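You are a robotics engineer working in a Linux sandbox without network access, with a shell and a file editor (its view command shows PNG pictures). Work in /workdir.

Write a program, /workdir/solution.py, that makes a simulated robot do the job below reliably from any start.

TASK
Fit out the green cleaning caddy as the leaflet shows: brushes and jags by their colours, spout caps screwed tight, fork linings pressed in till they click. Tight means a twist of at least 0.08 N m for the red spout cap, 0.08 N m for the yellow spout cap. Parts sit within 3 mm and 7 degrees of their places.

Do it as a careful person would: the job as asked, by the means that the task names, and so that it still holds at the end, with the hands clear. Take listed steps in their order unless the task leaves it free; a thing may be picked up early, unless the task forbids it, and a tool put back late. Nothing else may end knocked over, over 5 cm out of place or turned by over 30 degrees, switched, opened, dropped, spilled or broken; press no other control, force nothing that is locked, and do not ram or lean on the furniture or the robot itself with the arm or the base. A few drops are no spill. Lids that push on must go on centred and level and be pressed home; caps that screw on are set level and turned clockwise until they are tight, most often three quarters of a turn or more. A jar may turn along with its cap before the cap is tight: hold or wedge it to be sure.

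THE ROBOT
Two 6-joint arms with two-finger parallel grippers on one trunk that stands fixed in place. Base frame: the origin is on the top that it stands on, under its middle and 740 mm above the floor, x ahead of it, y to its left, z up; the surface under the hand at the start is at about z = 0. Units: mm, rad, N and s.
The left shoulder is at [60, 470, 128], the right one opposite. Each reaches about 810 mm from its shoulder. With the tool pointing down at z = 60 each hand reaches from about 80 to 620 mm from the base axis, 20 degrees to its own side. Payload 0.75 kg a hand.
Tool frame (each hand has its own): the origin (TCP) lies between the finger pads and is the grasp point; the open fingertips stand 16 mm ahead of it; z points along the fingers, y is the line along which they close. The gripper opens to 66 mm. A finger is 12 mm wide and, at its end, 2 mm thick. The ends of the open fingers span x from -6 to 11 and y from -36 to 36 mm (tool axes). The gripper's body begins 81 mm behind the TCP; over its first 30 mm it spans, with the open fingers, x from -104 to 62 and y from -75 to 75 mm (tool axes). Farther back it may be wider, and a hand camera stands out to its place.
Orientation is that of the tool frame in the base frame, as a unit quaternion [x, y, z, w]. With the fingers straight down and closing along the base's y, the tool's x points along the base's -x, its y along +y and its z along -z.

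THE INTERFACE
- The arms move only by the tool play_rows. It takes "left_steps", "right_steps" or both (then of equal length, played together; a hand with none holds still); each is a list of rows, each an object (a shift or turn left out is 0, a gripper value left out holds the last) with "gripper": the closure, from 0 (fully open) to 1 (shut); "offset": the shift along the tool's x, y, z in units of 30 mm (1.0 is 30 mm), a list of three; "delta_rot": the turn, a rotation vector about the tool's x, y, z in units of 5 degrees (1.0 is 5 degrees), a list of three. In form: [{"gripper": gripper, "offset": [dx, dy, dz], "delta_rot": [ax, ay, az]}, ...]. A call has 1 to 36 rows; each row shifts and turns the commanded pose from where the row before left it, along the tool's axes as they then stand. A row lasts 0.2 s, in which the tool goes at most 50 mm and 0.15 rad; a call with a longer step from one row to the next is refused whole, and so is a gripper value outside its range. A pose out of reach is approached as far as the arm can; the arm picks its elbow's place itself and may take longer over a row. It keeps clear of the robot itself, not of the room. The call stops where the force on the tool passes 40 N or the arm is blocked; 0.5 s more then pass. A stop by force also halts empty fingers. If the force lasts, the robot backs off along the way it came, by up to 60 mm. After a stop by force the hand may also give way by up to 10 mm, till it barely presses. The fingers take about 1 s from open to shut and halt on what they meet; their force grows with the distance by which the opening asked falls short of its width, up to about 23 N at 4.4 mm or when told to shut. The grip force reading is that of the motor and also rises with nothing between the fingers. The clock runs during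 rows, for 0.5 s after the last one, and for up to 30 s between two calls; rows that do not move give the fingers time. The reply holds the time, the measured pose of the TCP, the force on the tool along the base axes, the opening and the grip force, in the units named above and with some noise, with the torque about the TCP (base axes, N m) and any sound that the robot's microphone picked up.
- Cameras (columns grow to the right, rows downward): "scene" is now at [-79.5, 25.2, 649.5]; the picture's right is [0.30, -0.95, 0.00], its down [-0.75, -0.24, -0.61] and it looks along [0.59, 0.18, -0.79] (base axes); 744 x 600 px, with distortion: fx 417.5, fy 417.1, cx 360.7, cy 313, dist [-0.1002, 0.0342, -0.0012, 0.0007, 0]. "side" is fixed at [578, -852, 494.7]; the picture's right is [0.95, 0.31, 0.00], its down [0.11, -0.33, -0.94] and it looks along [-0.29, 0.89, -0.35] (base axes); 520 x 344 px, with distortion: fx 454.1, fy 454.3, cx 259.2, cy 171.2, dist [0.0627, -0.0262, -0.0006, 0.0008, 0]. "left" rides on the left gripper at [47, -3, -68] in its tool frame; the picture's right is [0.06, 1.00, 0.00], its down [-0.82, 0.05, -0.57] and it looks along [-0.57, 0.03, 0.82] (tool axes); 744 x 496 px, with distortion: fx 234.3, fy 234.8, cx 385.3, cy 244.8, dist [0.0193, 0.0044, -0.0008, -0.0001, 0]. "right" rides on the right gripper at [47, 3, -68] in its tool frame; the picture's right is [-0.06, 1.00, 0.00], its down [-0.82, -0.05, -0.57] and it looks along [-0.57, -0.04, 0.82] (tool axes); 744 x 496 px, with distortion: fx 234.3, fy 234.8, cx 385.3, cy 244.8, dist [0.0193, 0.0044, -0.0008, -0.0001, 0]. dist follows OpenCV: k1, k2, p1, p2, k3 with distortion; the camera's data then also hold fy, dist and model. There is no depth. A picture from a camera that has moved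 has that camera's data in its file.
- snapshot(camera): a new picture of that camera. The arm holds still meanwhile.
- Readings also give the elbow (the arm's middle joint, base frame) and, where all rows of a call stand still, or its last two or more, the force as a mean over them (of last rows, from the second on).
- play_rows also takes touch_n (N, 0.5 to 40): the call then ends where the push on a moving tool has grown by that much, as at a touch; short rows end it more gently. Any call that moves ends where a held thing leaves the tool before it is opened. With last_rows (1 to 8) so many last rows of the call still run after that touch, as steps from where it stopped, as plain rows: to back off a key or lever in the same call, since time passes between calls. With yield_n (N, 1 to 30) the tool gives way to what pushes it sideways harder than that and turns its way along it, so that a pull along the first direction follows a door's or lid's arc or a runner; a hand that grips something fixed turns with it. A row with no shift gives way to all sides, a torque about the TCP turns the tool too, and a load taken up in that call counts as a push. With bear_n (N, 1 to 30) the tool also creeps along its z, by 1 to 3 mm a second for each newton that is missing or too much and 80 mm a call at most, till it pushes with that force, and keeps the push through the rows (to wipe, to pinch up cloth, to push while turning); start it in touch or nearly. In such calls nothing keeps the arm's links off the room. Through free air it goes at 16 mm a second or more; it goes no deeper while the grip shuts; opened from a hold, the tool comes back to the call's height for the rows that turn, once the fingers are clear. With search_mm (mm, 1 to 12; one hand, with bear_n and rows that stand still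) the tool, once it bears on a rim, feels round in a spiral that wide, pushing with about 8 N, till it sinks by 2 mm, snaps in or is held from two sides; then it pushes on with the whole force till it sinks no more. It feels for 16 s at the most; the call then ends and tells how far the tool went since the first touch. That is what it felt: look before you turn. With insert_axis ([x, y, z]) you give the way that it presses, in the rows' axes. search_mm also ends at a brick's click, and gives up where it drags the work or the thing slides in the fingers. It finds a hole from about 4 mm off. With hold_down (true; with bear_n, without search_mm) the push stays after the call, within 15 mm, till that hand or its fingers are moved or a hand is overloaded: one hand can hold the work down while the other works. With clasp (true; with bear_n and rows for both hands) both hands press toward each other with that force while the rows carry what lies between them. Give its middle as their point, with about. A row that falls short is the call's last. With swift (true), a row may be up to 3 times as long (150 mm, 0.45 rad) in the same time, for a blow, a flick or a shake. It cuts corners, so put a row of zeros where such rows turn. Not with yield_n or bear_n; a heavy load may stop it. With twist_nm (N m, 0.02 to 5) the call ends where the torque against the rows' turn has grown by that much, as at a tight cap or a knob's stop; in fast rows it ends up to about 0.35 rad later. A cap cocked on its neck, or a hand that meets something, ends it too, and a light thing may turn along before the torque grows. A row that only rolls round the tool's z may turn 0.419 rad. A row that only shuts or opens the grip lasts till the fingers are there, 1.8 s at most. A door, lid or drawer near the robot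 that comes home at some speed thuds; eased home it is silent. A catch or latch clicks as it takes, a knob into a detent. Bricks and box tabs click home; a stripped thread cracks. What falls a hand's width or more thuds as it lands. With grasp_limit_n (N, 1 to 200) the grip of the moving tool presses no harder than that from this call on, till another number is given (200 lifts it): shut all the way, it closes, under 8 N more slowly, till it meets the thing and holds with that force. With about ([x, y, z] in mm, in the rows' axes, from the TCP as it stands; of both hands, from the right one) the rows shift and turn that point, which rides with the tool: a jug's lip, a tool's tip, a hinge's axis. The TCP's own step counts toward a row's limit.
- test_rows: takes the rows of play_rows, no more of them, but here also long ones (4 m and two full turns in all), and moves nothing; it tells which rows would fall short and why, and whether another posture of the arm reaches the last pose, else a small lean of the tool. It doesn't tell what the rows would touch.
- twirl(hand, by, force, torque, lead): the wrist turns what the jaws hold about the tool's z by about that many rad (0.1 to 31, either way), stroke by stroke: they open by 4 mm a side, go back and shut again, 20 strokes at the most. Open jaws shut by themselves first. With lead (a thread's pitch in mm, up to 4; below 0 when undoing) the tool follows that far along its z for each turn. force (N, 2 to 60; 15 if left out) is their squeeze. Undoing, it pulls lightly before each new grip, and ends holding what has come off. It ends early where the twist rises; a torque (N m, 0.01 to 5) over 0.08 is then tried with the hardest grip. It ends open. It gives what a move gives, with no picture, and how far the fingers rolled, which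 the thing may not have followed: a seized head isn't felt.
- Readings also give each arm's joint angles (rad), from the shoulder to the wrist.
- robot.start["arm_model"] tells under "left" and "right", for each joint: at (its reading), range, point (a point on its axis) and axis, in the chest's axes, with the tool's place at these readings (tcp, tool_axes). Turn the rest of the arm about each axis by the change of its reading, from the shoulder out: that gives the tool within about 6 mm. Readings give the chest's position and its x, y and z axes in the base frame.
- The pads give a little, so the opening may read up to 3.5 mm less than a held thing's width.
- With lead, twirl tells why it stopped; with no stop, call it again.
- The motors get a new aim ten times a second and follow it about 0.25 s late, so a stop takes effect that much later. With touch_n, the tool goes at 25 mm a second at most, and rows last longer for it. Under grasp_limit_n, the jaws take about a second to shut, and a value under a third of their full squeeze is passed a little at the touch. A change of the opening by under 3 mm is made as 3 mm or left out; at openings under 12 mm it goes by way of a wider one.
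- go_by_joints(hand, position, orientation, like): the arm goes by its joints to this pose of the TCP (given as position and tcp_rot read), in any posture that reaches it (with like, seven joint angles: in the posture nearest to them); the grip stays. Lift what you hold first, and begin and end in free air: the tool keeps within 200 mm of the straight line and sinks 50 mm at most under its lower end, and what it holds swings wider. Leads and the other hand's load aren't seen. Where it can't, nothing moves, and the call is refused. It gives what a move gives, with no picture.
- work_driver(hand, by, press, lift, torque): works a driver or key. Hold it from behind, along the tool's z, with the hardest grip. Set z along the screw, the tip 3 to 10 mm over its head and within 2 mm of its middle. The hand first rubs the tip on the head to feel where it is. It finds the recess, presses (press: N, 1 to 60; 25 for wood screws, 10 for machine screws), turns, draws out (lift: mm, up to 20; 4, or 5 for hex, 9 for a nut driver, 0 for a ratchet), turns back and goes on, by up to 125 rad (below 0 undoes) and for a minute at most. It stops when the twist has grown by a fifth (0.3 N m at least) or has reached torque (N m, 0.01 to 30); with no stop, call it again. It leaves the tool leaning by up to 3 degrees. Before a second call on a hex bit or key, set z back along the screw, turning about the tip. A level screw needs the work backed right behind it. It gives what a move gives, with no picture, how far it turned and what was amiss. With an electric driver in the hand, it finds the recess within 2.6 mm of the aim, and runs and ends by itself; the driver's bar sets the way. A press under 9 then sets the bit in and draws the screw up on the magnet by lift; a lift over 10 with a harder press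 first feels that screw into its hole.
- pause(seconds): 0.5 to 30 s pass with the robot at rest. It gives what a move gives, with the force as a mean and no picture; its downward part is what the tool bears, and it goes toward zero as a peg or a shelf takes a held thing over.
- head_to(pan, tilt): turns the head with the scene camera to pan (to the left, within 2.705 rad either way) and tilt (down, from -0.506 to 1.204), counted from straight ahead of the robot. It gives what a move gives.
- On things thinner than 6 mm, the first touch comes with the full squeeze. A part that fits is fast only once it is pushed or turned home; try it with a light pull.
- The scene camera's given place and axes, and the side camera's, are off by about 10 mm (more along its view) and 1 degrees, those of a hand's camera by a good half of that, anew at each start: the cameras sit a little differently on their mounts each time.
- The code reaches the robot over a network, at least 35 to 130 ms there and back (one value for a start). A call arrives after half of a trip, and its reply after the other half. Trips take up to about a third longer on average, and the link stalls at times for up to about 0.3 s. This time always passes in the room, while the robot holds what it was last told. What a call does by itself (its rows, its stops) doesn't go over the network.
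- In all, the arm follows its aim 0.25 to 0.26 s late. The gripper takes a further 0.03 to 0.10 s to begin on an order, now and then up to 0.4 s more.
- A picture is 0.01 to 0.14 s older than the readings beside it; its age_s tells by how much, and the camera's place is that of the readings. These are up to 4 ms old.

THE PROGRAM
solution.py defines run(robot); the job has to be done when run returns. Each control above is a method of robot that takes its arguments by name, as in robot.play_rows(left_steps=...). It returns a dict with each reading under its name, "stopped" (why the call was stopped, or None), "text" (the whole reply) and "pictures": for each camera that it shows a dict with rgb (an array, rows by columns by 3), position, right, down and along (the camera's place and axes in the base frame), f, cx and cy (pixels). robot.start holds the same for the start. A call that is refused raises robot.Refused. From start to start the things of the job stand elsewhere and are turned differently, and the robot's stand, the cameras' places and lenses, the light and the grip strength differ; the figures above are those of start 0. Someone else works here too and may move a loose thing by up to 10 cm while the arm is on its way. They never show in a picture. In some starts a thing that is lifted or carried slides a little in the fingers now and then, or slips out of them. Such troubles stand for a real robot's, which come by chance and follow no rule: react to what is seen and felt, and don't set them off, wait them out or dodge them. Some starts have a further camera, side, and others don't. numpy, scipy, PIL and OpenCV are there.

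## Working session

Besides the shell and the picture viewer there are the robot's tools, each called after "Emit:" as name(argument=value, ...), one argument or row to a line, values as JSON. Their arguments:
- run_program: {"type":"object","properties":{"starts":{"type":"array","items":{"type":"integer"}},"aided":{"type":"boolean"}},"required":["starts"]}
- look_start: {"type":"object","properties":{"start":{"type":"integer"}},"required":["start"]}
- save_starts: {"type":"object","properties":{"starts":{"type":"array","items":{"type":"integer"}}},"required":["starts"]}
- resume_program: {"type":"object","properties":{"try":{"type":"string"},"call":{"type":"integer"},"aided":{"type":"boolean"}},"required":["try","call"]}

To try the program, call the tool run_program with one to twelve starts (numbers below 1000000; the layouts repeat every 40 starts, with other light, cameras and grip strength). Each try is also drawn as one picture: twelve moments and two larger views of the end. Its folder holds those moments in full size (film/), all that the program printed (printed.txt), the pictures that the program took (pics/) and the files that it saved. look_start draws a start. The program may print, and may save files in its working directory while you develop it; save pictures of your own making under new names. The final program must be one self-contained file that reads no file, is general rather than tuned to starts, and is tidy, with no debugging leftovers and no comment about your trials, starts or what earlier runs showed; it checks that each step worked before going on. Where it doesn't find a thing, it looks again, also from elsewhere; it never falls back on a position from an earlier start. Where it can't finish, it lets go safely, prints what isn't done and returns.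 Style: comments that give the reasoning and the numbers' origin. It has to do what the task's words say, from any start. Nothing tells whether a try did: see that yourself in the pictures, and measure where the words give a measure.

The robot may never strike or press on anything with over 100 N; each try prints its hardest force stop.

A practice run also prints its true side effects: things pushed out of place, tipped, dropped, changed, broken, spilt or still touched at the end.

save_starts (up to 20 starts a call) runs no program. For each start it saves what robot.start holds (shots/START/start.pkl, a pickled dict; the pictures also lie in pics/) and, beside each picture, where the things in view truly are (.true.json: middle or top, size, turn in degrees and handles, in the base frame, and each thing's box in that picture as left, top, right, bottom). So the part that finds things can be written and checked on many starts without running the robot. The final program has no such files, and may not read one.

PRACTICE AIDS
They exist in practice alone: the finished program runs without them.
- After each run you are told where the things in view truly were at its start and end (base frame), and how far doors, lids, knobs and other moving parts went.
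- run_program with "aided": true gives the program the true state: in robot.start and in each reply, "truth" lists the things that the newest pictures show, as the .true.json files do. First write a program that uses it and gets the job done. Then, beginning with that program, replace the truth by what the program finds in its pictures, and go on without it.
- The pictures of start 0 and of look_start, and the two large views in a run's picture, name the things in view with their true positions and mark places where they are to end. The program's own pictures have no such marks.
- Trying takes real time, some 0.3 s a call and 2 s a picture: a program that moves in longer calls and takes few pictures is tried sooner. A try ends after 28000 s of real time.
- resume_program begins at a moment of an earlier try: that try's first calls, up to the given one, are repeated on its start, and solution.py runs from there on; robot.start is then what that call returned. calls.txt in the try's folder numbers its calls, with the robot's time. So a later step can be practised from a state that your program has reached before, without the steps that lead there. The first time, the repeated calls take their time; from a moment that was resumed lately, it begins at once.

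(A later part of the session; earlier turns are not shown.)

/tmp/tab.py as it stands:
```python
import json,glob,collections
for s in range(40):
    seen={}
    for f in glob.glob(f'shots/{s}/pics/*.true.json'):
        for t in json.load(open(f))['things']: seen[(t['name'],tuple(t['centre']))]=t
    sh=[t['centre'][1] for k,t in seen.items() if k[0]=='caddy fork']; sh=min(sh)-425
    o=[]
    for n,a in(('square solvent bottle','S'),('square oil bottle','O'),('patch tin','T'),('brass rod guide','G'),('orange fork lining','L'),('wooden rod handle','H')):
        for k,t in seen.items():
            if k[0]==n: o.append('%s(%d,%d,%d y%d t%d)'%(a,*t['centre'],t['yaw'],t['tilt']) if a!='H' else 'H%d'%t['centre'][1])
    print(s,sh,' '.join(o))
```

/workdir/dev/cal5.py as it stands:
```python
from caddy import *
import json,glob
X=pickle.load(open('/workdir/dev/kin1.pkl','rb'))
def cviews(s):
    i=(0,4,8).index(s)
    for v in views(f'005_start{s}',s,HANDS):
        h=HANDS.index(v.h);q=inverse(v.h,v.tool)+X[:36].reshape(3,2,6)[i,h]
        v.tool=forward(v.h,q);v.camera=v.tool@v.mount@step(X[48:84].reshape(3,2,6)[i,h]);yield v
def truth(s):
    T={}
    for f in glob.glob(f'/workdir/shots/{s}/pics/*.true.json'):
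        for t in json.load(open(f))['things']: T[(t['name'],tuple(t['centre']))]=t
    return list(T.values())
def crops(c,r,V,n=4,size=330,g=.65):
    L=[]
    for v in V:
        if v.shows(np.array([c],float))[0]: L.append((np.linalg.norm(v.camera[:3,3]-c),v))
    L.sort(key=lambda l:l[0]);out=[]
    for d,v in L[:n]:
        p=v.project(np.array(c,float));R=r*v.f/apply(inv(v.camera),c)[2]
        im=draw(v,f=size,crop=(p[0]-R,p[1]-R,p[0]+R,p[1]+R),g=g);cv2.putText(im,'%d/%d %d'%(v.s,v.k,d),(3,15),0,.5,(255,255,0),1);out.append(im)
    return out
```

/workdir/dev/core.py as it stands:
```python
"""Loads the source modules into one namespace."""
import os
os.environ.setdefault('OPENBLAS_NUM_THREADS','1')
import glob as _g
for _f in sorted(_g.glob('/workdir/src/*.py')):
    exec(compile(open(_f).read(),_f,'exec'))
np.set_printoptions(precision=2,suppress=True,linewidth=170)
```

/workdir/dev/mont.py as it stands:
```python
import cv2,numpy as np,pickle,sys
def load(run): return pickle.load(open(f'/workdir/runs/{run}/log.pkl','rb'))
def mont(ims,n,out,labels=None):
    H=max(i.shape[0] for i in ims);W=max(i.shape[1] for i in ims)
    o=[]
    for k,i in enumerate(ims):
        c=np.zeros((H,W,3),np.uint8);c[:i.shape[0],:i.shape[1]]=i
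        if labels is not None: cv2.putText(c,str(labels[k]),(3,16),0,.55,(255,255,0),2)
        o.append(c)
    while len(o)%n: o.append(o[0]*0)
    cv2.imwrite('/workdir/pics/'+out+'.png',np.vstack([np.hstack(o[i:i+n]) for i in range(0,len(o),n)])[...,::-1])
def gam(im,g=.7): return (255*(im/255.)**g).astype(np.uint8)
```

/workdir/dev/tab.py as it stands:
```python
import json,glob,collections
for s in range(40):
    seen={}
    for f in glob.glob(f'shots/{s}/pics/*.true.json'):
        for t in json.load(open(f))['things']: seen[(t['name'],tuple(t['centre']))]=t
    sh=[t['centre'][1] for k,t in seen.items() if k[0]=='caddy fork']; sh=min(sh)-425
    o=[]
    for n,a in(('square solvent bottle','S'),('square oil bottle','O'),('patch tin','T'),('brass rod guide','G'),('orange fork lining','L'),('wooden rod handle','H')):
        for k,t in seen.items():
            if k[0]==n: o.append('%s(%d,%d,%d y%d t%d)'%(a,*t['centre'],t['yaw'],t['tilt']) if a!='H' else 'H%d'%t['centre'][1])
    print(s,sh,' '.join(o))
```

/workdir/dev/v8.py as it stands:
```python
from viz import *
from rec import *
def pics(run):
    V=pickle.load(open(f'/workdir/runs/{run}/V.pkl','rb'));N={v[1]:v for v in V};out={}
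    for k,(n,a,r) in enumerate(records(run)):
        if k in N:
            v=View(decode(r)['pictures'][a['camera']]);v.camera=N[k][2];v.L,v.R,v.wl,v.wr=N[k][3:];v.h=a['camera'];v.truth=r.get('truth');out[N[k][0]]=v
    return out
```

```bash
cd /workdir && cat dev/shapes.py dev/shapes2.py dev/shapes3.py; python3 dev/tab.py
```

```text
from cal5 import *
from v8 import pics
def sq(h,zs,c,b):
    return box((-h,h),(-h,h),zs,c,bevel=b)
def bottle(t,key=None):
    h=t['h'];P=[box((-h,h),(-h,h),(0,t['sh']),None,t['b']),lathe([(t['nr'],t['sh']-1),(t['nr'],t['top'])])]
    M=[Mark(ring(t['ir'],t['top']),EZ)]
    for k in range(4):
        R=rot_z(k*np.pi/2);w=t['lw']
        for z0,z1 in((t['l1'],t['l2']),): M.append(Mark(apply(R,[(h,-w,z0),(h,w,z0),(h,w,z1),(h,-w,z1)]),R[:3,0]))
        if 'l0' in t:
            for a,b in(((-w,t['l0']),(w,t['l0'])),((-w,t['l0']),(-w,t['l1'])),((w,t['l0']),(w,t['l1']))): M.append(Mark(apply(R,[(h,*a),(h,*b)]),R[:3,0]))
    return Solid(P,M,rounded=True)
def tin(t,key=None):
    return Solid([lathe([(t['r0'],0),(t['r0'],t['z1'])],sides=36),lathe([(t['r1'],t['z1']),(t['r1'],t['z2'])],sides=36)],[Mark(ring(t['r2'],t['z2'],sides=36),EZ)])
def guide(t,key=None):
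    return Solid([lathe([(t['r0'],0),(t['r1'],4),(t['r2'],10),(t['r3'],18),(t['r4'],t['top'])])],[Mark(ring(t['ir'],t['top'],sides=16),EZ),Mark(ring(t['ir'],0,sides=16),-EZ)])
def block(t,key=None):
    w=t['w'];H=t['H'];L=t['L'];s=t['s']
    P=[box((-w,w),(-L,L),(0,H))];M=[Mark(ring(t['hr'],H,(x*t['hx'],y*t['hy']),12),EZ) for x in(1,-1) for y in(-1,0,1)]
    for y in(s,-s): M+=[Mark([(-w,y,H),(w,y,H)],EZ)]+[Mark([(x*w,y,0),(x*w,y,H)],x*EX) for x in(1,-1)]
    return Solid(P,M)
def lining(t,key=None):
    w,T,g,H=t['w'],t['T'],t['g'],t['H'];P=[]
    for s in(1,-1):
        P.append(prism([(0,t['gz']),(s*w,t['gz']),(s*w,H),(s*t['vx'],H),(0,t['vz'])],(-T,T)));P.append(box((-w,w),(s*g,s*T),(0,t['gz'])))
    return Solid(P)
def cap(t,key=None):
    return Solid([lathe([(t['r'],0),(t['r'],t['h'])]),lathe([(t['r1'],t['h']),(t['r2'],t['z2'])],sides=16),lathe([(t['r2'],t['z2']),(t['r3'],t['top'])],sides=12)],[Mark(ring(t['ir'],0),-EZ)])
def fork(t,key=None):
    T=t['T'];y=(-T,T)
    sym=lambda *p:[(s*x,z) for x,z in p for s in(1,-1)]
    P=[prism(sym((t['x0'],0),(t['x0'],t['z1']),(t['x2'],t['z2'])),y),prism(sym((t['x2'],t['z2']),(t['x3'],t['z3']),(t['x3'],t['z4'])),y)]
    P+=[box((s*t['xi'],s*t['x3']),y,(t['z4'],t['top'])) for s in(1,-1)]
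    return Solid(P)
def handle(t,key=None):
    return Solid([lathe([(t['sr'],0),(t['sr'],t['z0'])],sides=12),lathe([(t['r0'],t['z0']),(t['r1'],40),(t['r2'],60),(t['r3'],80),(t['r4'],98),(t['r5'],110)])])
def rod(t,key):
    P=[lathe([(t['sr'],0),(t['sr'],t['z0'])],sides=12),lathe([(t['cr'],t['z0']),(t['cr'],t['z1'])],sides=16)]
    k,c=key;r=t[k+c]
    if k=='b': P+=[lathe([(t['wr'],t['z1']),(t['wr'],t['bz'])],sides=8),lathe([(r,t['bz']),(r,73.5),(.5,75)],sides=16)]
    else: P+=[lathe([(t['nr'],t['z1']),(t['nr'],t['jz'])],sides=12),lathe([(r,t['jz']),(r,53),(.5,57)],sides=16)]
    return Solid(P,spacing=1.5)
def rests(S,ups,z,c,n):
    for up in ups:
        R=turn(swing(up,EZ)) if up[2]>-.9 else rot_x(np.pi)
        for a in np.arange(n)*2*np.pi/n:
            T=rot_z(a)@R;T[:2,3]=np.array(c[:2])-apply(T,S.centre)[:2];T[2,3]=z-apply(T,S.corners)[:,2].min();yield T
def search(S,V,poses):
    best=[]
    for p in poses:
        fs=[fit_freely(v,S,p,[4,4,2,.01,.01,.1],search=6,reaches=(4,3),limit=100) for v in V[:2]];best.append((sum(f.support for f in fs),fs[0].pose))
    return max(best,key=lambda b:b[0])
def near(V,c,dmax=240):
    L=sorted([(np.linalg.norm(v.camera[:3,3]-c),i) for i,v in enumerate(V) if v.shows(np.array(c)+[[0,0,0],[15,0,0],[-15,0,0],[0,15,0],[0,-15,0]]).all()]);return [V[i] for d,i in L if d<dmax]
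V={s:[v for v in cviews(s) if v.k>=12 or v.k<2] for s in(0,4,8)}
def go(name,make,th,sig,items,psig=[2,2,.7,.015,.015,.03],thr=.55):
    obs=[];poses=[]
    for vs,p,key in items:
        S=make(th,key)
        for v in vs:
            f=fit_freely(v,S,p,[4,4,2,.02,.02,.04],search=8,reaches=(5,4,3))
            if f.support>thr and f.count>35: obs.append((v,len(poses),key,()));poses.append(f.pose)
    print(name,len(obs));t,P,sup=bundle(make,th,sig,obs,poses,psig)
    ix=np.argsort([np.linalg.norm(o[0].camera[:3,3]-p[:3,3]) for o,p in zip(obs,P)])[:6]
    I=[draw(obs[i][0],Fit([(obs[i][0],make(t,obs[i][2]))],lambda x:P[i],[1],reaches=(3,)),f=270,crop='auto',pad=8) for i in ix]
    return I+[I[0]*0]*(6-len(I))
def upright(name,dmax=240,yaw0=0):
    for s in V:
        for t in truth(s):
            if t['name']==name and t['tilt']==0: yield near(V[s],t['centre'],dmax),shift(*t['centre'][:2],t['foot_top_z'][0])@rot_z((t['yaw']+yaw0)*DEG),0
if __name__=='__main__':
    I=[]
    I+=go('solvent',bottle,dict(h=22.01,sh=70.1,b=2,nr=10.5,top=86,ir=8,lw=18.1,l0=28,l1=48.1,l2=54),{'*':3,'h':.01,'top':.01,'l0':6,'l1':6,'l2':6},upright('square solvent bottle'),thr=.4)
    I+=go('oil',bottle,dict(h=17.01,sh=64.1,b=2,nr=10.5,top=80,ir=8,lw=14.1,l1=47.1,l2=52),{'*':3,'h':.01,'top':.01,'l1':6,'l2':6},upright('square oil bottle'),thr=.3)
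    I+=go('tin',tin,dict(r0=25,r1=25.2,r2=19,z1=22.2,z2=30),{'*':1.5,'z2':.01,'r1':.1},upright('patch tin'))
    I+=go('guide',guide,dict(r0=7,r1=9.5,r2=10,r3=8.5,r4=4.5,top=30,ir=3),{'*':1,'top':.01},upright('brass rod guide'))
    I+=go('block',block,dict(w=28.02,L=52.5,H=40,s=17.5,hr=2.8,hx=14,hy=35),{'*':1,'L':.01},upright('three colour tip block',yaw0=90))
    I+=go('handle',handle,dict(sr=4,z0=20.1,r0=7,r1=10,r2=11.6,r3=12,r4=11,r5=8.5),{'*':1.5},upright('wooden rod handle'),thr=.3)
    mont(I,6,'a')
from shapes import *
I=[]
th=dict(w=25.02,T=12.52,g=8.3,gz=8.1,H=43,vx=19,vz=20)
it=[]
for s in V:
    for t in truth(s):
        if t['name']=='orange fork lining':
            vs=near(V[s],t['centre'],300)
            if not vs: continue
            S=lining(th);sc,p=search(S,vs,rests(S,[EZ if t['tilt']==0 else EY],12,t['centre'],36));it.append((vs,p,0))
I+=go('lining',lining,th,{'*':2,'w':.05},it)
th=dict(r=13.5,h=17,r1=7,r2=4,z2=21,r3=1.7,top=40,ir=11);it=[]
for s,c in((4,(331,-42)),(4,(355,-158)),(8,(394,-103)),(0,(338,-105))):
    vs=near(V[s],(*c,25),260);S=cap(th);p=max((search(S,vs,rests(S,[EX],12,np.add(c,d),24)) for d in((0,0),(6,0),(-6,0),(0,6),(0,-6))),key=lambda b:b[0])[1];it.append((vs,p,0))
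I+=go('cap',cap,th,{'*':1.5,'top':.1},it)
it=[];P8=[pics('008_start8'),pics('008_start14')]
for P,sh in zip(P8,(50,100)):
    g=inv(P['fork gripped'].L)@shift(445,425+sh,15)
    for k in('fork side0','fork side-90','fork held','fork pre'):
        v=P[k];v.blockers=[(fingers(round(v.wl if v.h=='left' else v.wr)),inv(nominal(v.h)))]
        if v.h=='right': v.blockers.append((fingers(round(v.wl)),inv(v.camera)@v.L))
        it.append(([v],v.L@g if 'pre' not in k else shift(445,425+sh,15),0))
I+=go('fork',fork,dict(T=8.02,x0=35.02,z1=45.1,x2=26.6,z2=69.1,x3=42.02,z3=100,z4=106.7,xi=25.6,top=140),{'*':1.5,'top':.02},it,psig=[3,3,3,.03,.03,.03])
it=[]
for P,sh in zip(P8,(50,100)):
  for n,y in(('red bore brush',162),('yellow bore brush',330),('blue bore brush',106),('red patch jag',50),('yellow patch jag',218),('blue patch jag',274)):
    if n+' held' not in P: continue
    g=inv(P[n+' gripped'].L)@shift(455,y+sh,18)
    for k in(' side0',' side-90',' held'):
        v=P[n+k];v.blockers=[(fingers(round(v.wl if v.h=='left' else v.wr)),inv(nominal(v.h)))]
        if v.h=='right': v.blockers.append((fingers(round(v.wl)),inv(v.camera)@v.L))
        it.append(([v],v.L@g@shift(0,0,0 if sh==50 or 'held' in k else 8),(n.split()[2][0],n[0])))
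I+=go('rod',rod,dict(sr=2.4,z0=14.1,z1=26.1,cr=4.8,wr=.9,bz=32,nr=2,jz=36,br=2.7,by=3.7,bb=4.6,jr=2.5,jy=3.5,jb=4.5),{'*':.5,'z0':.05},it,psig=[3,3,3,.03,.03,.03])
mont(I,6,'a')
from shapes import *
def fix(t,key=None):
    P=[box((t['mx0'],t['mx1']),(t['my0'],t['my1']),(0,12)),box((t['rx0'],t['rx1']),(t['ry0'],t['ry1']),(12,t['rz'])),box((410-t['hw'],410+t['hw']),(-205-t['hw'],-205+t['hw']),(12,t['hz']))]
    P+=[box((445-t['fx'],445+t['fx']),(y-t['fy'],y+t['fy']),(12,t['fz'])) for y in(425,495)]
    a,b,c,d=(t['lx0'],t['ly0'],t['lz0']),(t['lx0'],t['ly1'],t['lz0']),(t['lx1'],t['ly1'],t['lz1']),(t['lx1'],t['ly0'],t['lz1'])
    return Solid(P,[Mark([a,b,c,d],(-1,0,1))],spacing=5)
th=dict(mx0=195,mx1=508,my0=-242,my1=617,rx0=446,rx1=464,ry0=28,ry1=352,rz=32,hw=11,hz=36,fx=42,fy=15,fz=36,lx0=512,lx1=690,lz0=2,lz1=230,ly0=-20,ly1=400)
obs=[];poses=[]
for s in V:
    sh=shift(0,50*(s==8),0)
    for v in V[s]: obs.append((v,len(poses),0,[(CADDY,sh@shift(311,187,0))]));poses.append(sh)
    d=pickle.load(open(f'/workdir/shots/{s}/start.pkl','rb'))
    for c in('scene','side'):
        v=View(d['pictures'][c]);C=sh@shift(311,187,0);p=locate_roughly(v,CADDY,C,3*DEG,.3*DEG,2);f=fit_freely(v,CADDY,p,[8,8,8,.01,.01,.01],reaches=(4,3,2));v.camera=C@inv(f.pose)@v.camera
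        v.s=s;v.k=c;obs.append((v,len(poses),0,[(CADDY,C)]));poses.append(sh)
t,P,sup=bundle(fix,th,{'*':5,'lx1':30,'lz1':30,'ly0':20,'ly1':20},obs,poses,[.7,.7,.7,.0005,.0005,.001],reaches=(14,10,8,5,4,3))
ix=[i for i,o in enumerate(obs) if o[0].s==0 and o[0].k in('scene','side',37,38,39,12)]
mont([draw(obs[i][0],Fit([(obs[i][0],fix(t))],lambda x:P[i],[1],reaches=(3,)),f=1) for i in ix],2,'a')
0 0.0 S(231,-71,55 y-107 t0) O(475,-184,52 y-140 t0) T(171,110,21 y17 t16) G(533,-136,15 y-124 t0) L(455,580,34 y-90 t0) L(370,580,34 y-90 t0) H-205
1 0.0 S(446,-69,55 y20 t0) O(600,-129,17 y-8 t90) T(209,-72,27 y-18 t0) G(326,-163,27 y-84 t0) L(488,573,25 y41 t90) L(383,561,25 y103 t90) H-205
2 0.0 S(480,-13,55 y94 t0) O(196,-91,52 y173 t0) T(476,-163,27 y45 t0) G(206,27,27 y-168 t0) L(514,559,22 y0 t98) L(351,520,25 y138 t90) H-205
3 50.0 S(101,160,22 y-106 t90) O(566,-51,17 y64 t90) T(211,-109,27 y84 t0) G(500,-60,27 y0 t0) L(404,642,25 y112 t90) L(334,571,25 y-7 t90) H-155
4 0.0 S(468,-175,55 y-76 t0) O(527,-52,40 y-173 t0) T(208,-161,27 y114 t0) G(393,-55,27 y171 t0) L(475,573,25 y100 t90) L(364,559,25 y86 t90) H-205
5 0.0 S(442,-20,55 y-54 t0) O(261,-75,52 y44 t0) T(167,2,15 y-84 t0) G(369,-185,27 y-149 t0) L(475,592,25 y-48 t90) L(328,599,25 y111 t90) H-205
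6 0.0 S(552,-127,43 y163 t0) O(319,-212,52 y-107 t0) T(197,-83,27 y-153 t0) G(413,70,27 y150 t0) L(455,580,34 y-90 t0) L(392,542,25 y-115 t90) H-205
7 0.0 S(390,-45,55 y0 t0) O(584,-133,17 y-106 t90) T(172,-130,21 y33 t16) G(255,-182,27 y-105 t0) L(456,609,25 y76 t90) L(369,537,25 y72 t90) H-205
8 50.0 S(317,-53,55 y39 t0) O(209,-30,52 y177 t0) T(166,41,15 y-29 t0) G(339,-158,27 y180 t0) L(480,652,25 y44 t90) L(370,630,34 y-90 t0) H-155
9 0.0 S(443,-14,55 y71 t0) O(403,-150,52 y162 t0) T(172,67,21 y54 t16) G(232,-42,27 y38 t0) L(455,580,34 y-90 t0) L(370,580,34 y-90 t0) H-205
10 0.0 S(481,-93,55 y-118 t0) O(594,-131,17 y-66 t90) T(263,-192,27 y59 t0) G(379,-98,27 y-50 t0) L(492,565,25 y-60 t90) L(331,601,25 y96 t90) H-205
11 0.0 S(533,-131,43 y1 t0) O(166,-138,40 y-59 t0) T(446,-33,27 y67 t0) G(414,-146,27 y-33 t0) L(488,584,25 y-49 t90) L(364,602,25 y74 t90) H-205
12 50.0 S(595,30,25 y-9 t86) O(169,-114,40 y112 t0) T(172,14,21 y-133 t16) G(200,-67,27 y76 t0) L(489,621,25 y40 t90) L(370,630,34 y-90 t0) H-155
13 -50.0 S(583,-215,22 y151 t90) O(201,-127,52 y146 t0) T(168,175,15 y-145 t0) G(466,-262,27 y-99 t0) L(489,542,25 y-29 t90) L(429,515,25 y-18 t90) H-255
14 100.0 S(335,-73,55 y-96 t0) O(197,76,52 y-125 t0) T(174,287,21 y4 t17) G(389,3,27 y-28 t0) L(499,674,25 y-39 t90) L(406,698,25 y25 t90) H-105
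15 0.0 S(378,-36,55 y-33 t0) O(198,-156,52 y119 t0) T(200,-78,27 y128 t0) G(446,-46,27 y-28 t0) L(479,562,25 y170 t90) L(370,580,34 y-90 t0) H-205
16 0.0 S(594,-204,22 y148 t90) O(248,-211,52 y-14 t0) T(183,-119,23 y-43 t24) G(539,-63,8 y113 t102) L(473,558,25 y108 t90) L(351,554,25 y61 t90) H-205
17 0.0 S(579,-226,22 y-7 t90) O(211,-109,52 y-170 t0) T(544,-69,15 y-26 t0) G(225,-182,27 y-67 t0) L(512,600,23 y0 t72) L(372,560,25 y67 t90) H-205
18 -50.0 S(536,-119,43 y-110 t0) O(489,-211,52 y-10 t0) T(180,1,22 y-157 t21) G(461,-78,27 y-71 t0) L(476,521,25 y113 t90) L(370,530,34 y-90 t0) H-255
19 0.0 S(581,-219,22 y111 t90) O(240,-164,52 y-51 t0) T(426,-65,27 y-112 t0) G(368,-22,27 y176 t0) L(445,579,25 y-117 t90) L(346,558,25 y33 t90) H-205
20 100.0 S(409,36,55 y-5 t0) O(480,-64,52 y89 t0) T(166,143,15 y2 t0) G(498,56,27 y179 t0) L(433,660,25 y152 t90) L(370,680,34 y-90 t0) H-105
21 50.0 S(593,-68,22 y172 t90) O(417,-63,52 y35 t0) T(172,-53,21 y102 t16) G(347,-137,27 y-136 t0) L(443,651,25 y59 t90) L(360,572,25 y-49 t90) H-155
22 -50.0 S(209,-109,55 y97 t0) O(533,-125,40 y-90 t0) T(183,3,23 y-14 t24) G(302,-121,27 y119 t0) L(493,548,25 y-14 t90) L(413,548,25 y-118 t90) H-255
23 0.0 S(457,-93,55 y-102 t0) O(114,-4,17 y77 t90) T(166,-143,15 y177 t0) G(516,-155,15 y77 t0) L(455,580,34 y-90 t0) L(354,536,25 y-118 t90) H-205
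24 0.0 S(474,-63,55 y147 t0) O(549,-138,40 y63 t0) T(182,-108,23 y67 t22) G(311,-207,27 y36 t0) L(502,574,25 y2 t90) L(335,510,25 y1 t90) H-205
25 100.0 S(260,-56,55 y131 t0) O(399,-48,52 y-122 t0) T(218,60,27 y103 t0) G(551,50,15 y46 t0) L(455,680,34 y-90 t0) L(370,680,34 y-90 t0) H-105
26 100.0 S(414,47,55 y-168 t0) O(540,34,40 y-158 t0) T(170,255,21 y-63 t15) G(213,25,27 y-21 t0) L(361,665,25 y-44 t90) H-105
27 0.0 S(466,-65,55 y14 t0) O(435,-1,52 y-50 t0) T(187,-126,25 y75 t30) G(491,7,27 y-81 t0) L(471,558,25 y-164 t90) L(338,524,25 y155 t90) H-205
28 100.0 S(531,-100,43 y95 t0) O(478,66,52 y173 t0) T(226,-38,27 y23 t0) G(323,-19,27 y97 t0) L(475,687,25 y65 t90) L(329,688,25 y22 t90) H-105
29 100.0 S(285,-64,55 y6 t0) O(474,-50,52 y-146 t0) T(544,-47,15 y-88 t0) G(167,166,15 y167 t0) L(488,699,25 y84 t90) L(332,628,25 y179 t90) H-105
30 0.0 S(577,-72,22 y129 t90) O(275,-59,52 y123 t0) T(181,98,23 y-89 t22) G(314,-146,27 y37 t0) L(479,582,25 y133 t90) L(370,580,34 y-90 t0) H-205
31 0.0 S(307,-50,55 y-73 t0) O(237,-130,52 y61 t0) T(167,-6,15 y156 t0) G(453,-82,27 y-85 t0) L(475,541,25 y-119 t90) L(370,580,34 y-90 t0) H-205
32 0.0 S(232,-161,55 y-138 t0) O(467,-203,52 y93 t0) T(543,-157,15 y165 t0) G(518,-50,15 y92 t0) L(455,580,34 y-90 t0) L(370,580,34 y-90 t0) H-205
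33 100.0 S(129,188,22 y-180 t90) O(463,-101,52 y-127 t0) T(221,-98,27 y-104 t0) G(548,13,15 y-21 t0) L(455,680,34 y-90 t0) L(340,662,25 y-68 t90) H-105
34 100.0 S(575,-77,22 y-156 t90) O(479,11,52 y-81 t0) T(216,40,27 y111 t0) G(215,-105,27 y167 t0) L(455,680,34 y-90 t0) L(362,643,25 y-56 t90) H-105
35 0.0 S(97,-153,22 y-35 t90) O(282,-177,52 y178 t0) T(179,53,22 y18 t20) G(538,-105,15 y24 t0) L(455,580,34 y-90 t0) L(370,580,34 y-90 t0) H-205
36 -50.0 S(503,-250,55 y111 t0) O(545,-127,40 y-112 t0) T(218,-252,27 y135 t0) G(494,-157,27 y-78 t0) L(501,531,25 y30 t90) L(408,538,25 y42 t90) H-255
37 0.0 S(496,-140,55 y-64 t0) O(538,-72,40 y-19 t0) T(176,125,22 y5 t18) G(236,-18,27 y18 t0) L(455,580,34 y-90 t0) L(370,580,34 y-90 t0) H-205
38 100.0 S(586,77,25 y-90 t87) O(470,-61,52 y-112 t0) T(232,-42,27 y-63 t0) G(166,91,9 y82 t90) L(359,656,25 y-17 t90) H-105
39 100.0 S(128,-17,22 y179 t90) O(479,-68,52 y-87 t0) T(255,-40,27 y-108 t0) G(444,21,27 y49 t0) L(476,709,25 y81 t90) L(345,694,25 y46 t90) H-105
```

View /workdir/start0/pics/000_scene.png

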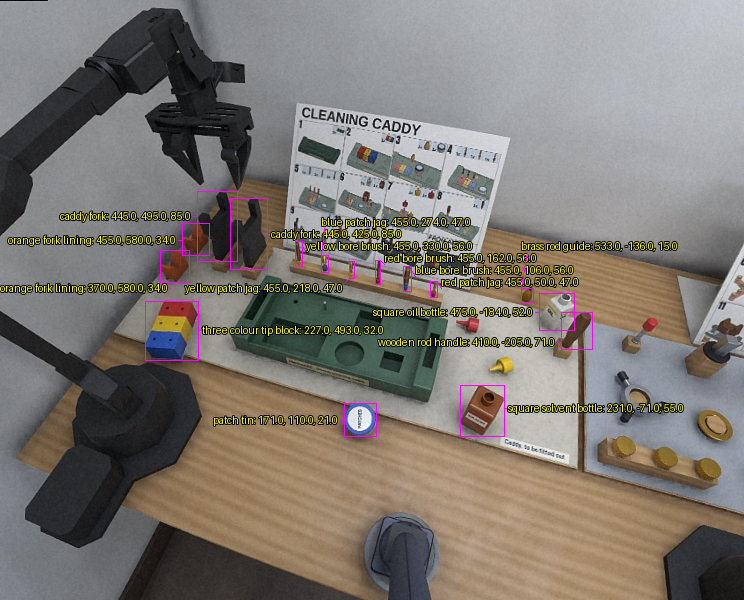

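```bash
cd /workdir && ls pics | head -50; ls runs/005_start0 runs/004_start0 runs/008_start8; cat dev/caddy.py | head -30; cat dev/bundle.py
```

```text
a.png
b.png
leaf0.png
m0.png
m6.png
runs/004_start0:
calls.txt
film
film.png
log.pkl
pics
printed.txt
solution.py

runs/005_start0:
calls.txt
film
film.png
log.pkl
pics
printed.txt
solution.py

runs/008_start8:
V.pkl
calls.txt
film
film.png
log.txt
pics
printed.txt
rec.pkl
solution.py
from bundle import *
from fingers import nominal
import fing3,xl
ft=pickle.load(open('fing.pkl','rb'))
def mount(s,h): return inv(ft[1][ft[2].index((s,h))])@nominal(h)
def finger_block(w):
    P=[]
    for s in(1,-1):
        P.append(Piece((np.array([(9,0,17),(-2,0,17),(9,2.5,17),(-2,2.5,17),(22,25,-45),(26,5,-45),(-24,5,-45),(-22,25,-45)])+[0,w/2,0])*[1,s,1]))
        P.append(Piece((np.array(list(itertools.product((-26,30),(5,32),(-40,-66))))+[0,w/2,0])*[1,s,1]))
    return Solid(P,spacing=50)
th=dict(bx=-32,by=75,bw=57.01,bl=106,tx=-36,ty=-28,tr=25.5,ox=-30,oy=-102,ow=35.01,sx=38,sy=-40,sw=45.01,hx=42,hy=105,hr=4.4,px=42,py=45,pr=2.6,ph=62.4,kx=0,ky=162,kw=16.8,kl=70.7,ez=62.1,W=75.1,Wf=75.1,Wy=178,ey=145.2,rz=49,deck=42,c=2,c2=.8,Wr=74.7,Wrf=74.7)
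def make(t,key=None):
    D=t['deck']
    P=[box((-72,72),(-150,150),(12,D))]+[box((-t['Wf'],t['W']),(s*t['ey'],s*t['Wy']),(12,t['ez']),bevel=t['c']) for s in(1,-1)]+[box((w,w-np.sign(w)*4),(-150,150),(12,t['rz']),bevel=t['c2']) for w in(t['Wr'],-t['Wrf'])]
    P.append(lathe([(t['pr'],D),(t['pr'],t['ph'])],at=(t['px'],t['py']),sides=12))
    M=[rectangle((t['bx'],t['by']),(t['bw'],t['bl']),D),rectangle((t['ox'],t['oy']),(t['ow'],)*2,D),rectangle((t['sx'],t['sy']),(t['sw'],)*2,D),ring(t['tr'],D,(t['tx'],t['ty']),48),ring(t['hr'],D,(t['hx'],t['hy']),16)]
    M+=[rectangle((t['kx'],s*t['ky']),(t['kl'],t['kw']),t['ez']) for s in(1,-1)]
    return Solid(P,[Mark(m,EZ) for m in M],rounded=True)
def coarse(v,s,pose):
    o=Outline(v,s,pose,limit=200);P=apply(inv(v.camera)@pose,o.points)
    g=np.array(list(itertools.product(np.arange(-9,9.1,1)*DEG,repeat=3)))
    uv=v.pixels(np.einsum('nij,kj->nki',Rotation.from_rotvec(g).as_matrix(),P))
    sc=v.on_edges(uv,o.across,4).mean(1)
    return v.camera@turn(g[sc.argmax()])@inv(v.camera)@pose,sc.max()
def views(run,s,hands=('left',)):
    for k,l in enumerate(load(run)):
        h=l[0]
        if h not in hands: continue
        v=View(l[1]);tool=v.camera@inv(nominal(h));v.tool=tool;v.mount=mount(s,h);v.camera=tool@v.mount
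from viz import *
from scipy.spatial import cKDTree
def bundle(make,th,sig,obs,poses,psig,reaches=(5,4,3,3),verbose=True):
    """obs: (view, group, key, others); make(th,key)->Solid; poses[group]: pose in the view's world"""
    names=list(th); t0=np.array([th[n] for n in names],float); t=t0.copy(); ts=np.array([sig.get(n,sig.get('*',3)) for n in names])
    G=len(poses); X=np.zeros((G,6)); nt=len(t); N=nt+6*G
    pr=np.r_[ts,np.array(psig if np.ndim(psig)>1 else [psig]*G).ravel()]**-2.
    for reach in reaches:
        S={}
        for key in set(o[2] for o in obs):
            s=make(dict(zip(names,t)),key); D=[]
            for i in range(nt):
                tt=t.copy();tt[i]+=.002
                p=make(dict(zip(names,tt)),key).points
                d,j=cKDTree(p).query(s.points); D.append(np.where(d[:,None]<.02,(p[j]-s.points)/.002,0))
            S[key]=s,np.array(D).reshape(nt,-1,3)
        rows=[]
        for view,g,key,others in obs:
            s,D=S[key]; P=poses[g]@step(X[g]); o=Outline(view,s,P,others)
            if len(o.uv)<6: continue
            o.scan(reach+1); off,w=o.peaks(); m0=o.misses(P); J=np.zeros((len(m0),nt+6))
            for i in range(nt): J[:,i]=(((view.project(apply(P,o.points+.01*D[i][o.index]))-o.uv)*o.across).sum(1)-m0)/.01
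            for i in range(6):
                d=np.zeros(6);d[i]=1e-2 if i<3 else 1e-4
                J[:,nt+i]=(o.misses(poses[g]@step(X[g]+d))-m0)/d[i]
            rows.append((g,J,m0,off,w))
        dx=np.zeros(N)
        for sc in np.geomspace(reach*.7,max(.6,reach*.2),4):
            H=np.diag(pr); b=-pr*(np.r_[t-t0,X.ravel()]+dx); rs=[];sup=[]
            for g,J,m0,off,w in rows:
                ix=np.r_[:nt,nt+6*g:nt+6*g+6]; now=m0+J@dx[ix]
                l=w*np.exp(-.5*((off-now[:,None])/sc)**2); c=l.argmax(1); r=np.arange(len(c)); W=l[r,c]*4; e=off[r,c]-now
                H[np.ix_(ix,ix)]+=J.T@(J*W[:,None]); b[ix]+=J.T@(W*e); rs.append(e[W>.5]); sup.append(np.mean(W>.8))
            dx+=np.linalg.solve(H,b)
        t+=dx[:nt]; X+=dx[nt:].reshape(G,6)
    sd=np.sqrt(np.diag(np.linalg.inv(H)))
    if verbose:
        print('rms %.2f'%np.sqrt(np.mean(np.concatenate(rs)**2)),'support',np.percentile(sup,[0,25,50,100]))
        print(' '.join(f'{n}={v:.2f}({s:.2f})' for n,v,s in zip(names,t,sd)))
    return dict(zip(names,t)),[p@step(x) for p,x in zip(poses,X)],np.array(sup)
```

View /workdir/start0/pics/000_side.png

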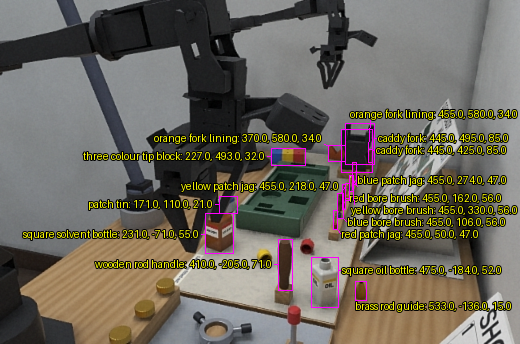

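View /workdir/pics/leaf0.png

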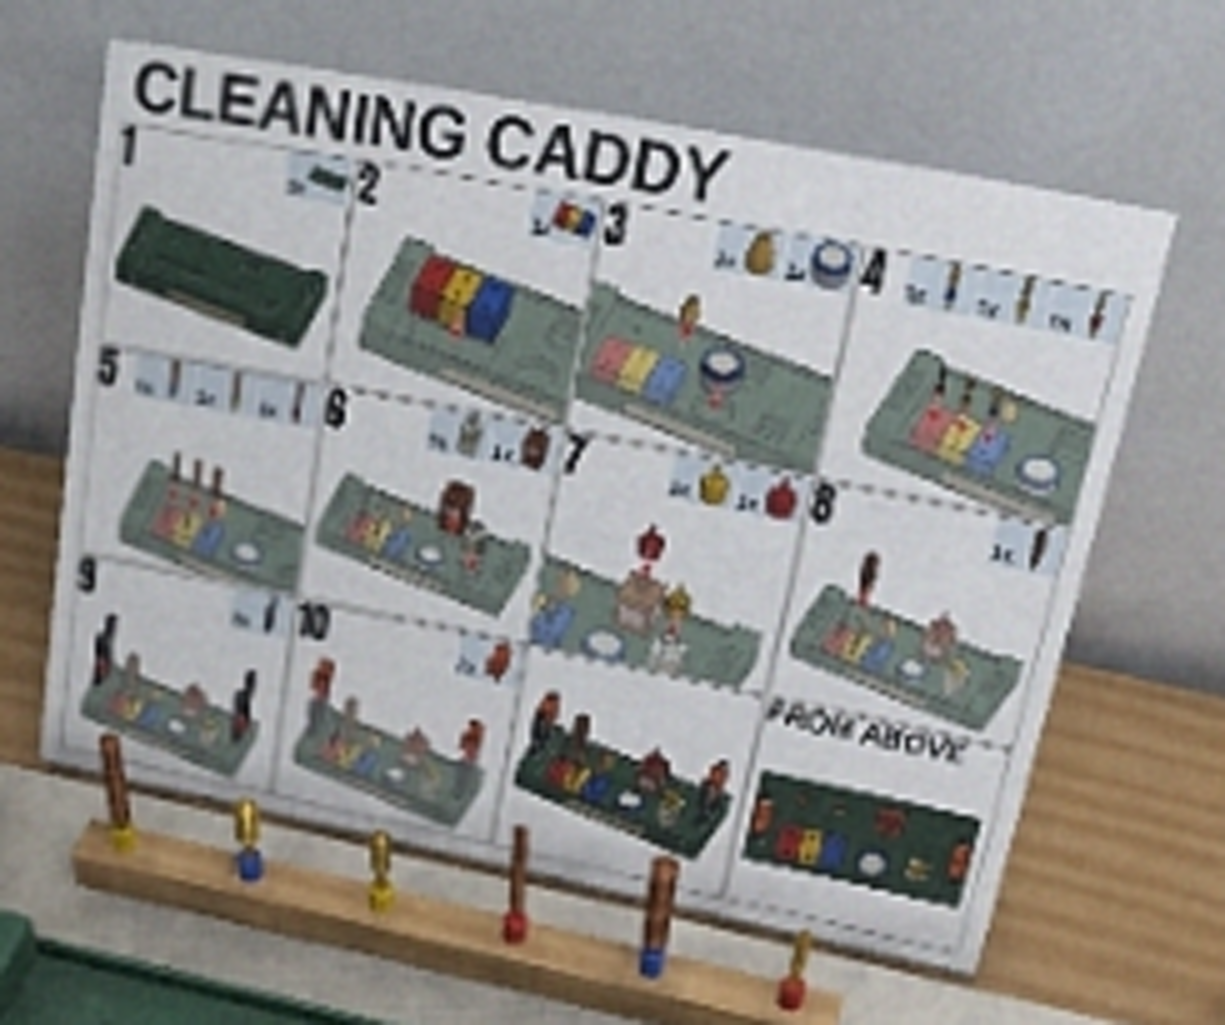

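```bash
cd /workdir/dev && cat > t1.py <<'E'
from viz import *
I=[];ss=(12,38,13,16,26,33)
for s in ss:
    d=pickle.load(open(f'/workdir/shots/{s}/start.pkl','rb'))
    I.append(d['pictures']['scene']['rgb'][90:530,:,:3])
mont(I,2,'a',ss)
print(d.keys()); print({k:v for k,v in d['pictures']['scene'].items() if k!='rgb'})
E
python3 t1.py
```

```text
dict_keys(['stopped', 'text', 't', 'left_position', 'left_tcp_rot', 'left_contact_force', 'left_ft_torque', 'left_grip_width', 'left_grasp_force', 'left_joint angles', 'left_elbow', 'right_position', 'right_tcp_rot', 'right_contact_force', 'right_ft_torque', 'right_grip_width', 'right_grasp_force', 'right_joint angles', 'right_elbow', 'chest position', 'chest axes', 'head pan, tilt', 'pictures', 'arm_model'])
{'position': array([-91.3,  30.6, 639.5]), 'right': array([ 0.41, -0.91,  0.  ]), 'down': array([-0.79, -0.35, -0.51]), 'along': array([ 0.47,  0.21, -0.86]), 'f': 374.0, 'cx': 360.7, 'cy': 313.0, 'fy': 373.6, 'dist': array([-0.1 ,  0.03, -0.  ,  0.  ,  0.  ]), 'model': 'radial', 'age_s': 0.034}
```

View /workdir/pics/a.png

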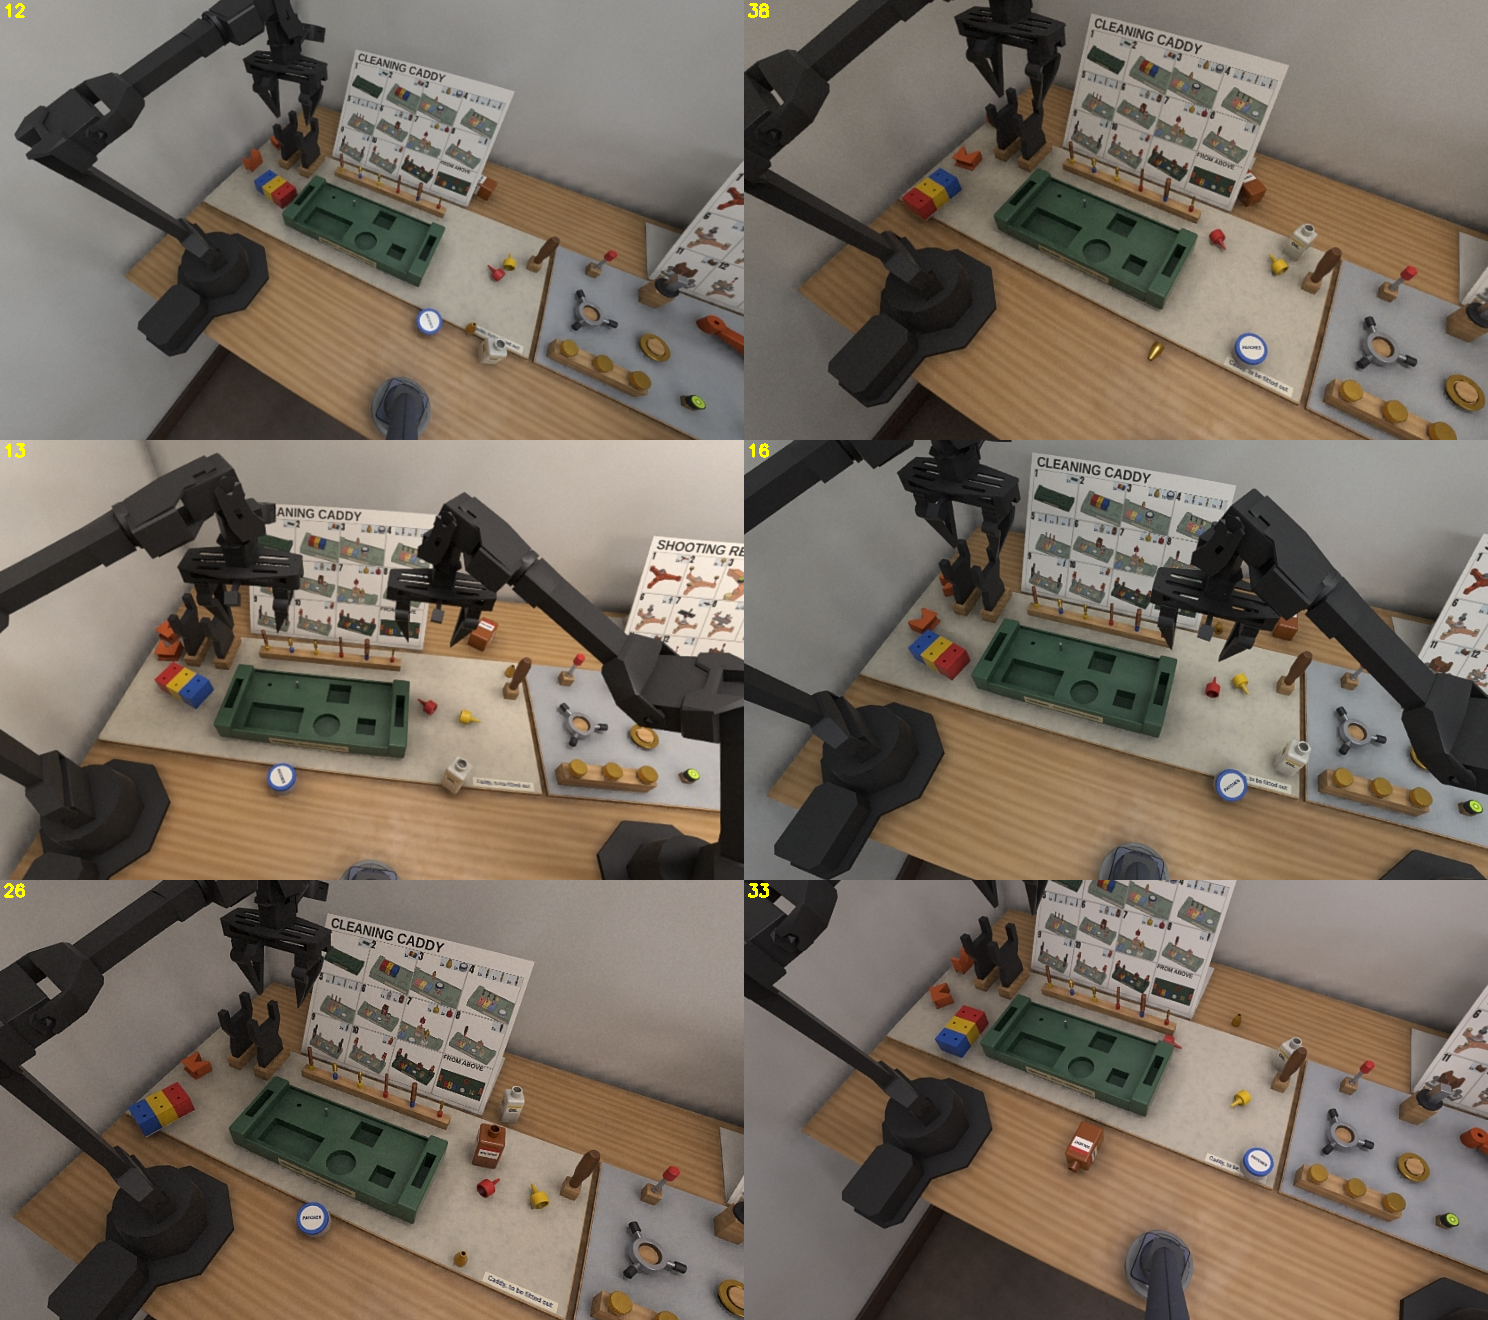

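```bash
cd /workdir/dev && cat > t1.py <<'E'
from cal5 import *
from v8 import pics
V={s:[v for v in cviews(s)] for s in(0,4,8)}
I=[]
for s,n,r in((8,'orange fork lining',45),(4,'orange fork lining',45),(0,'orange fork lining',45)):
    for t in truth(s):
        if t['name']==n: I+=crops(t['centre'],r,V[s],2,250)
for s,c in((4,(331,-42,25)),(4,(355,-158,25)),(8,(394,-103,25))): I+=crops(c,32,V[s],2,250)
for s in(0,4):
  for n,r in(('square oil bottle',55),('square solvent bottle',60),('patch tin',40),('brass rod guide',25),('wooden rod handle',70),('three colour tip block',70)):
    for t in truth(s):
        if t['name']==n: I+=crops(t['centre'],r,V[s],1,250)
mont(I,6,'a')
E
python3 t1.py
```

```text
(no output)
```

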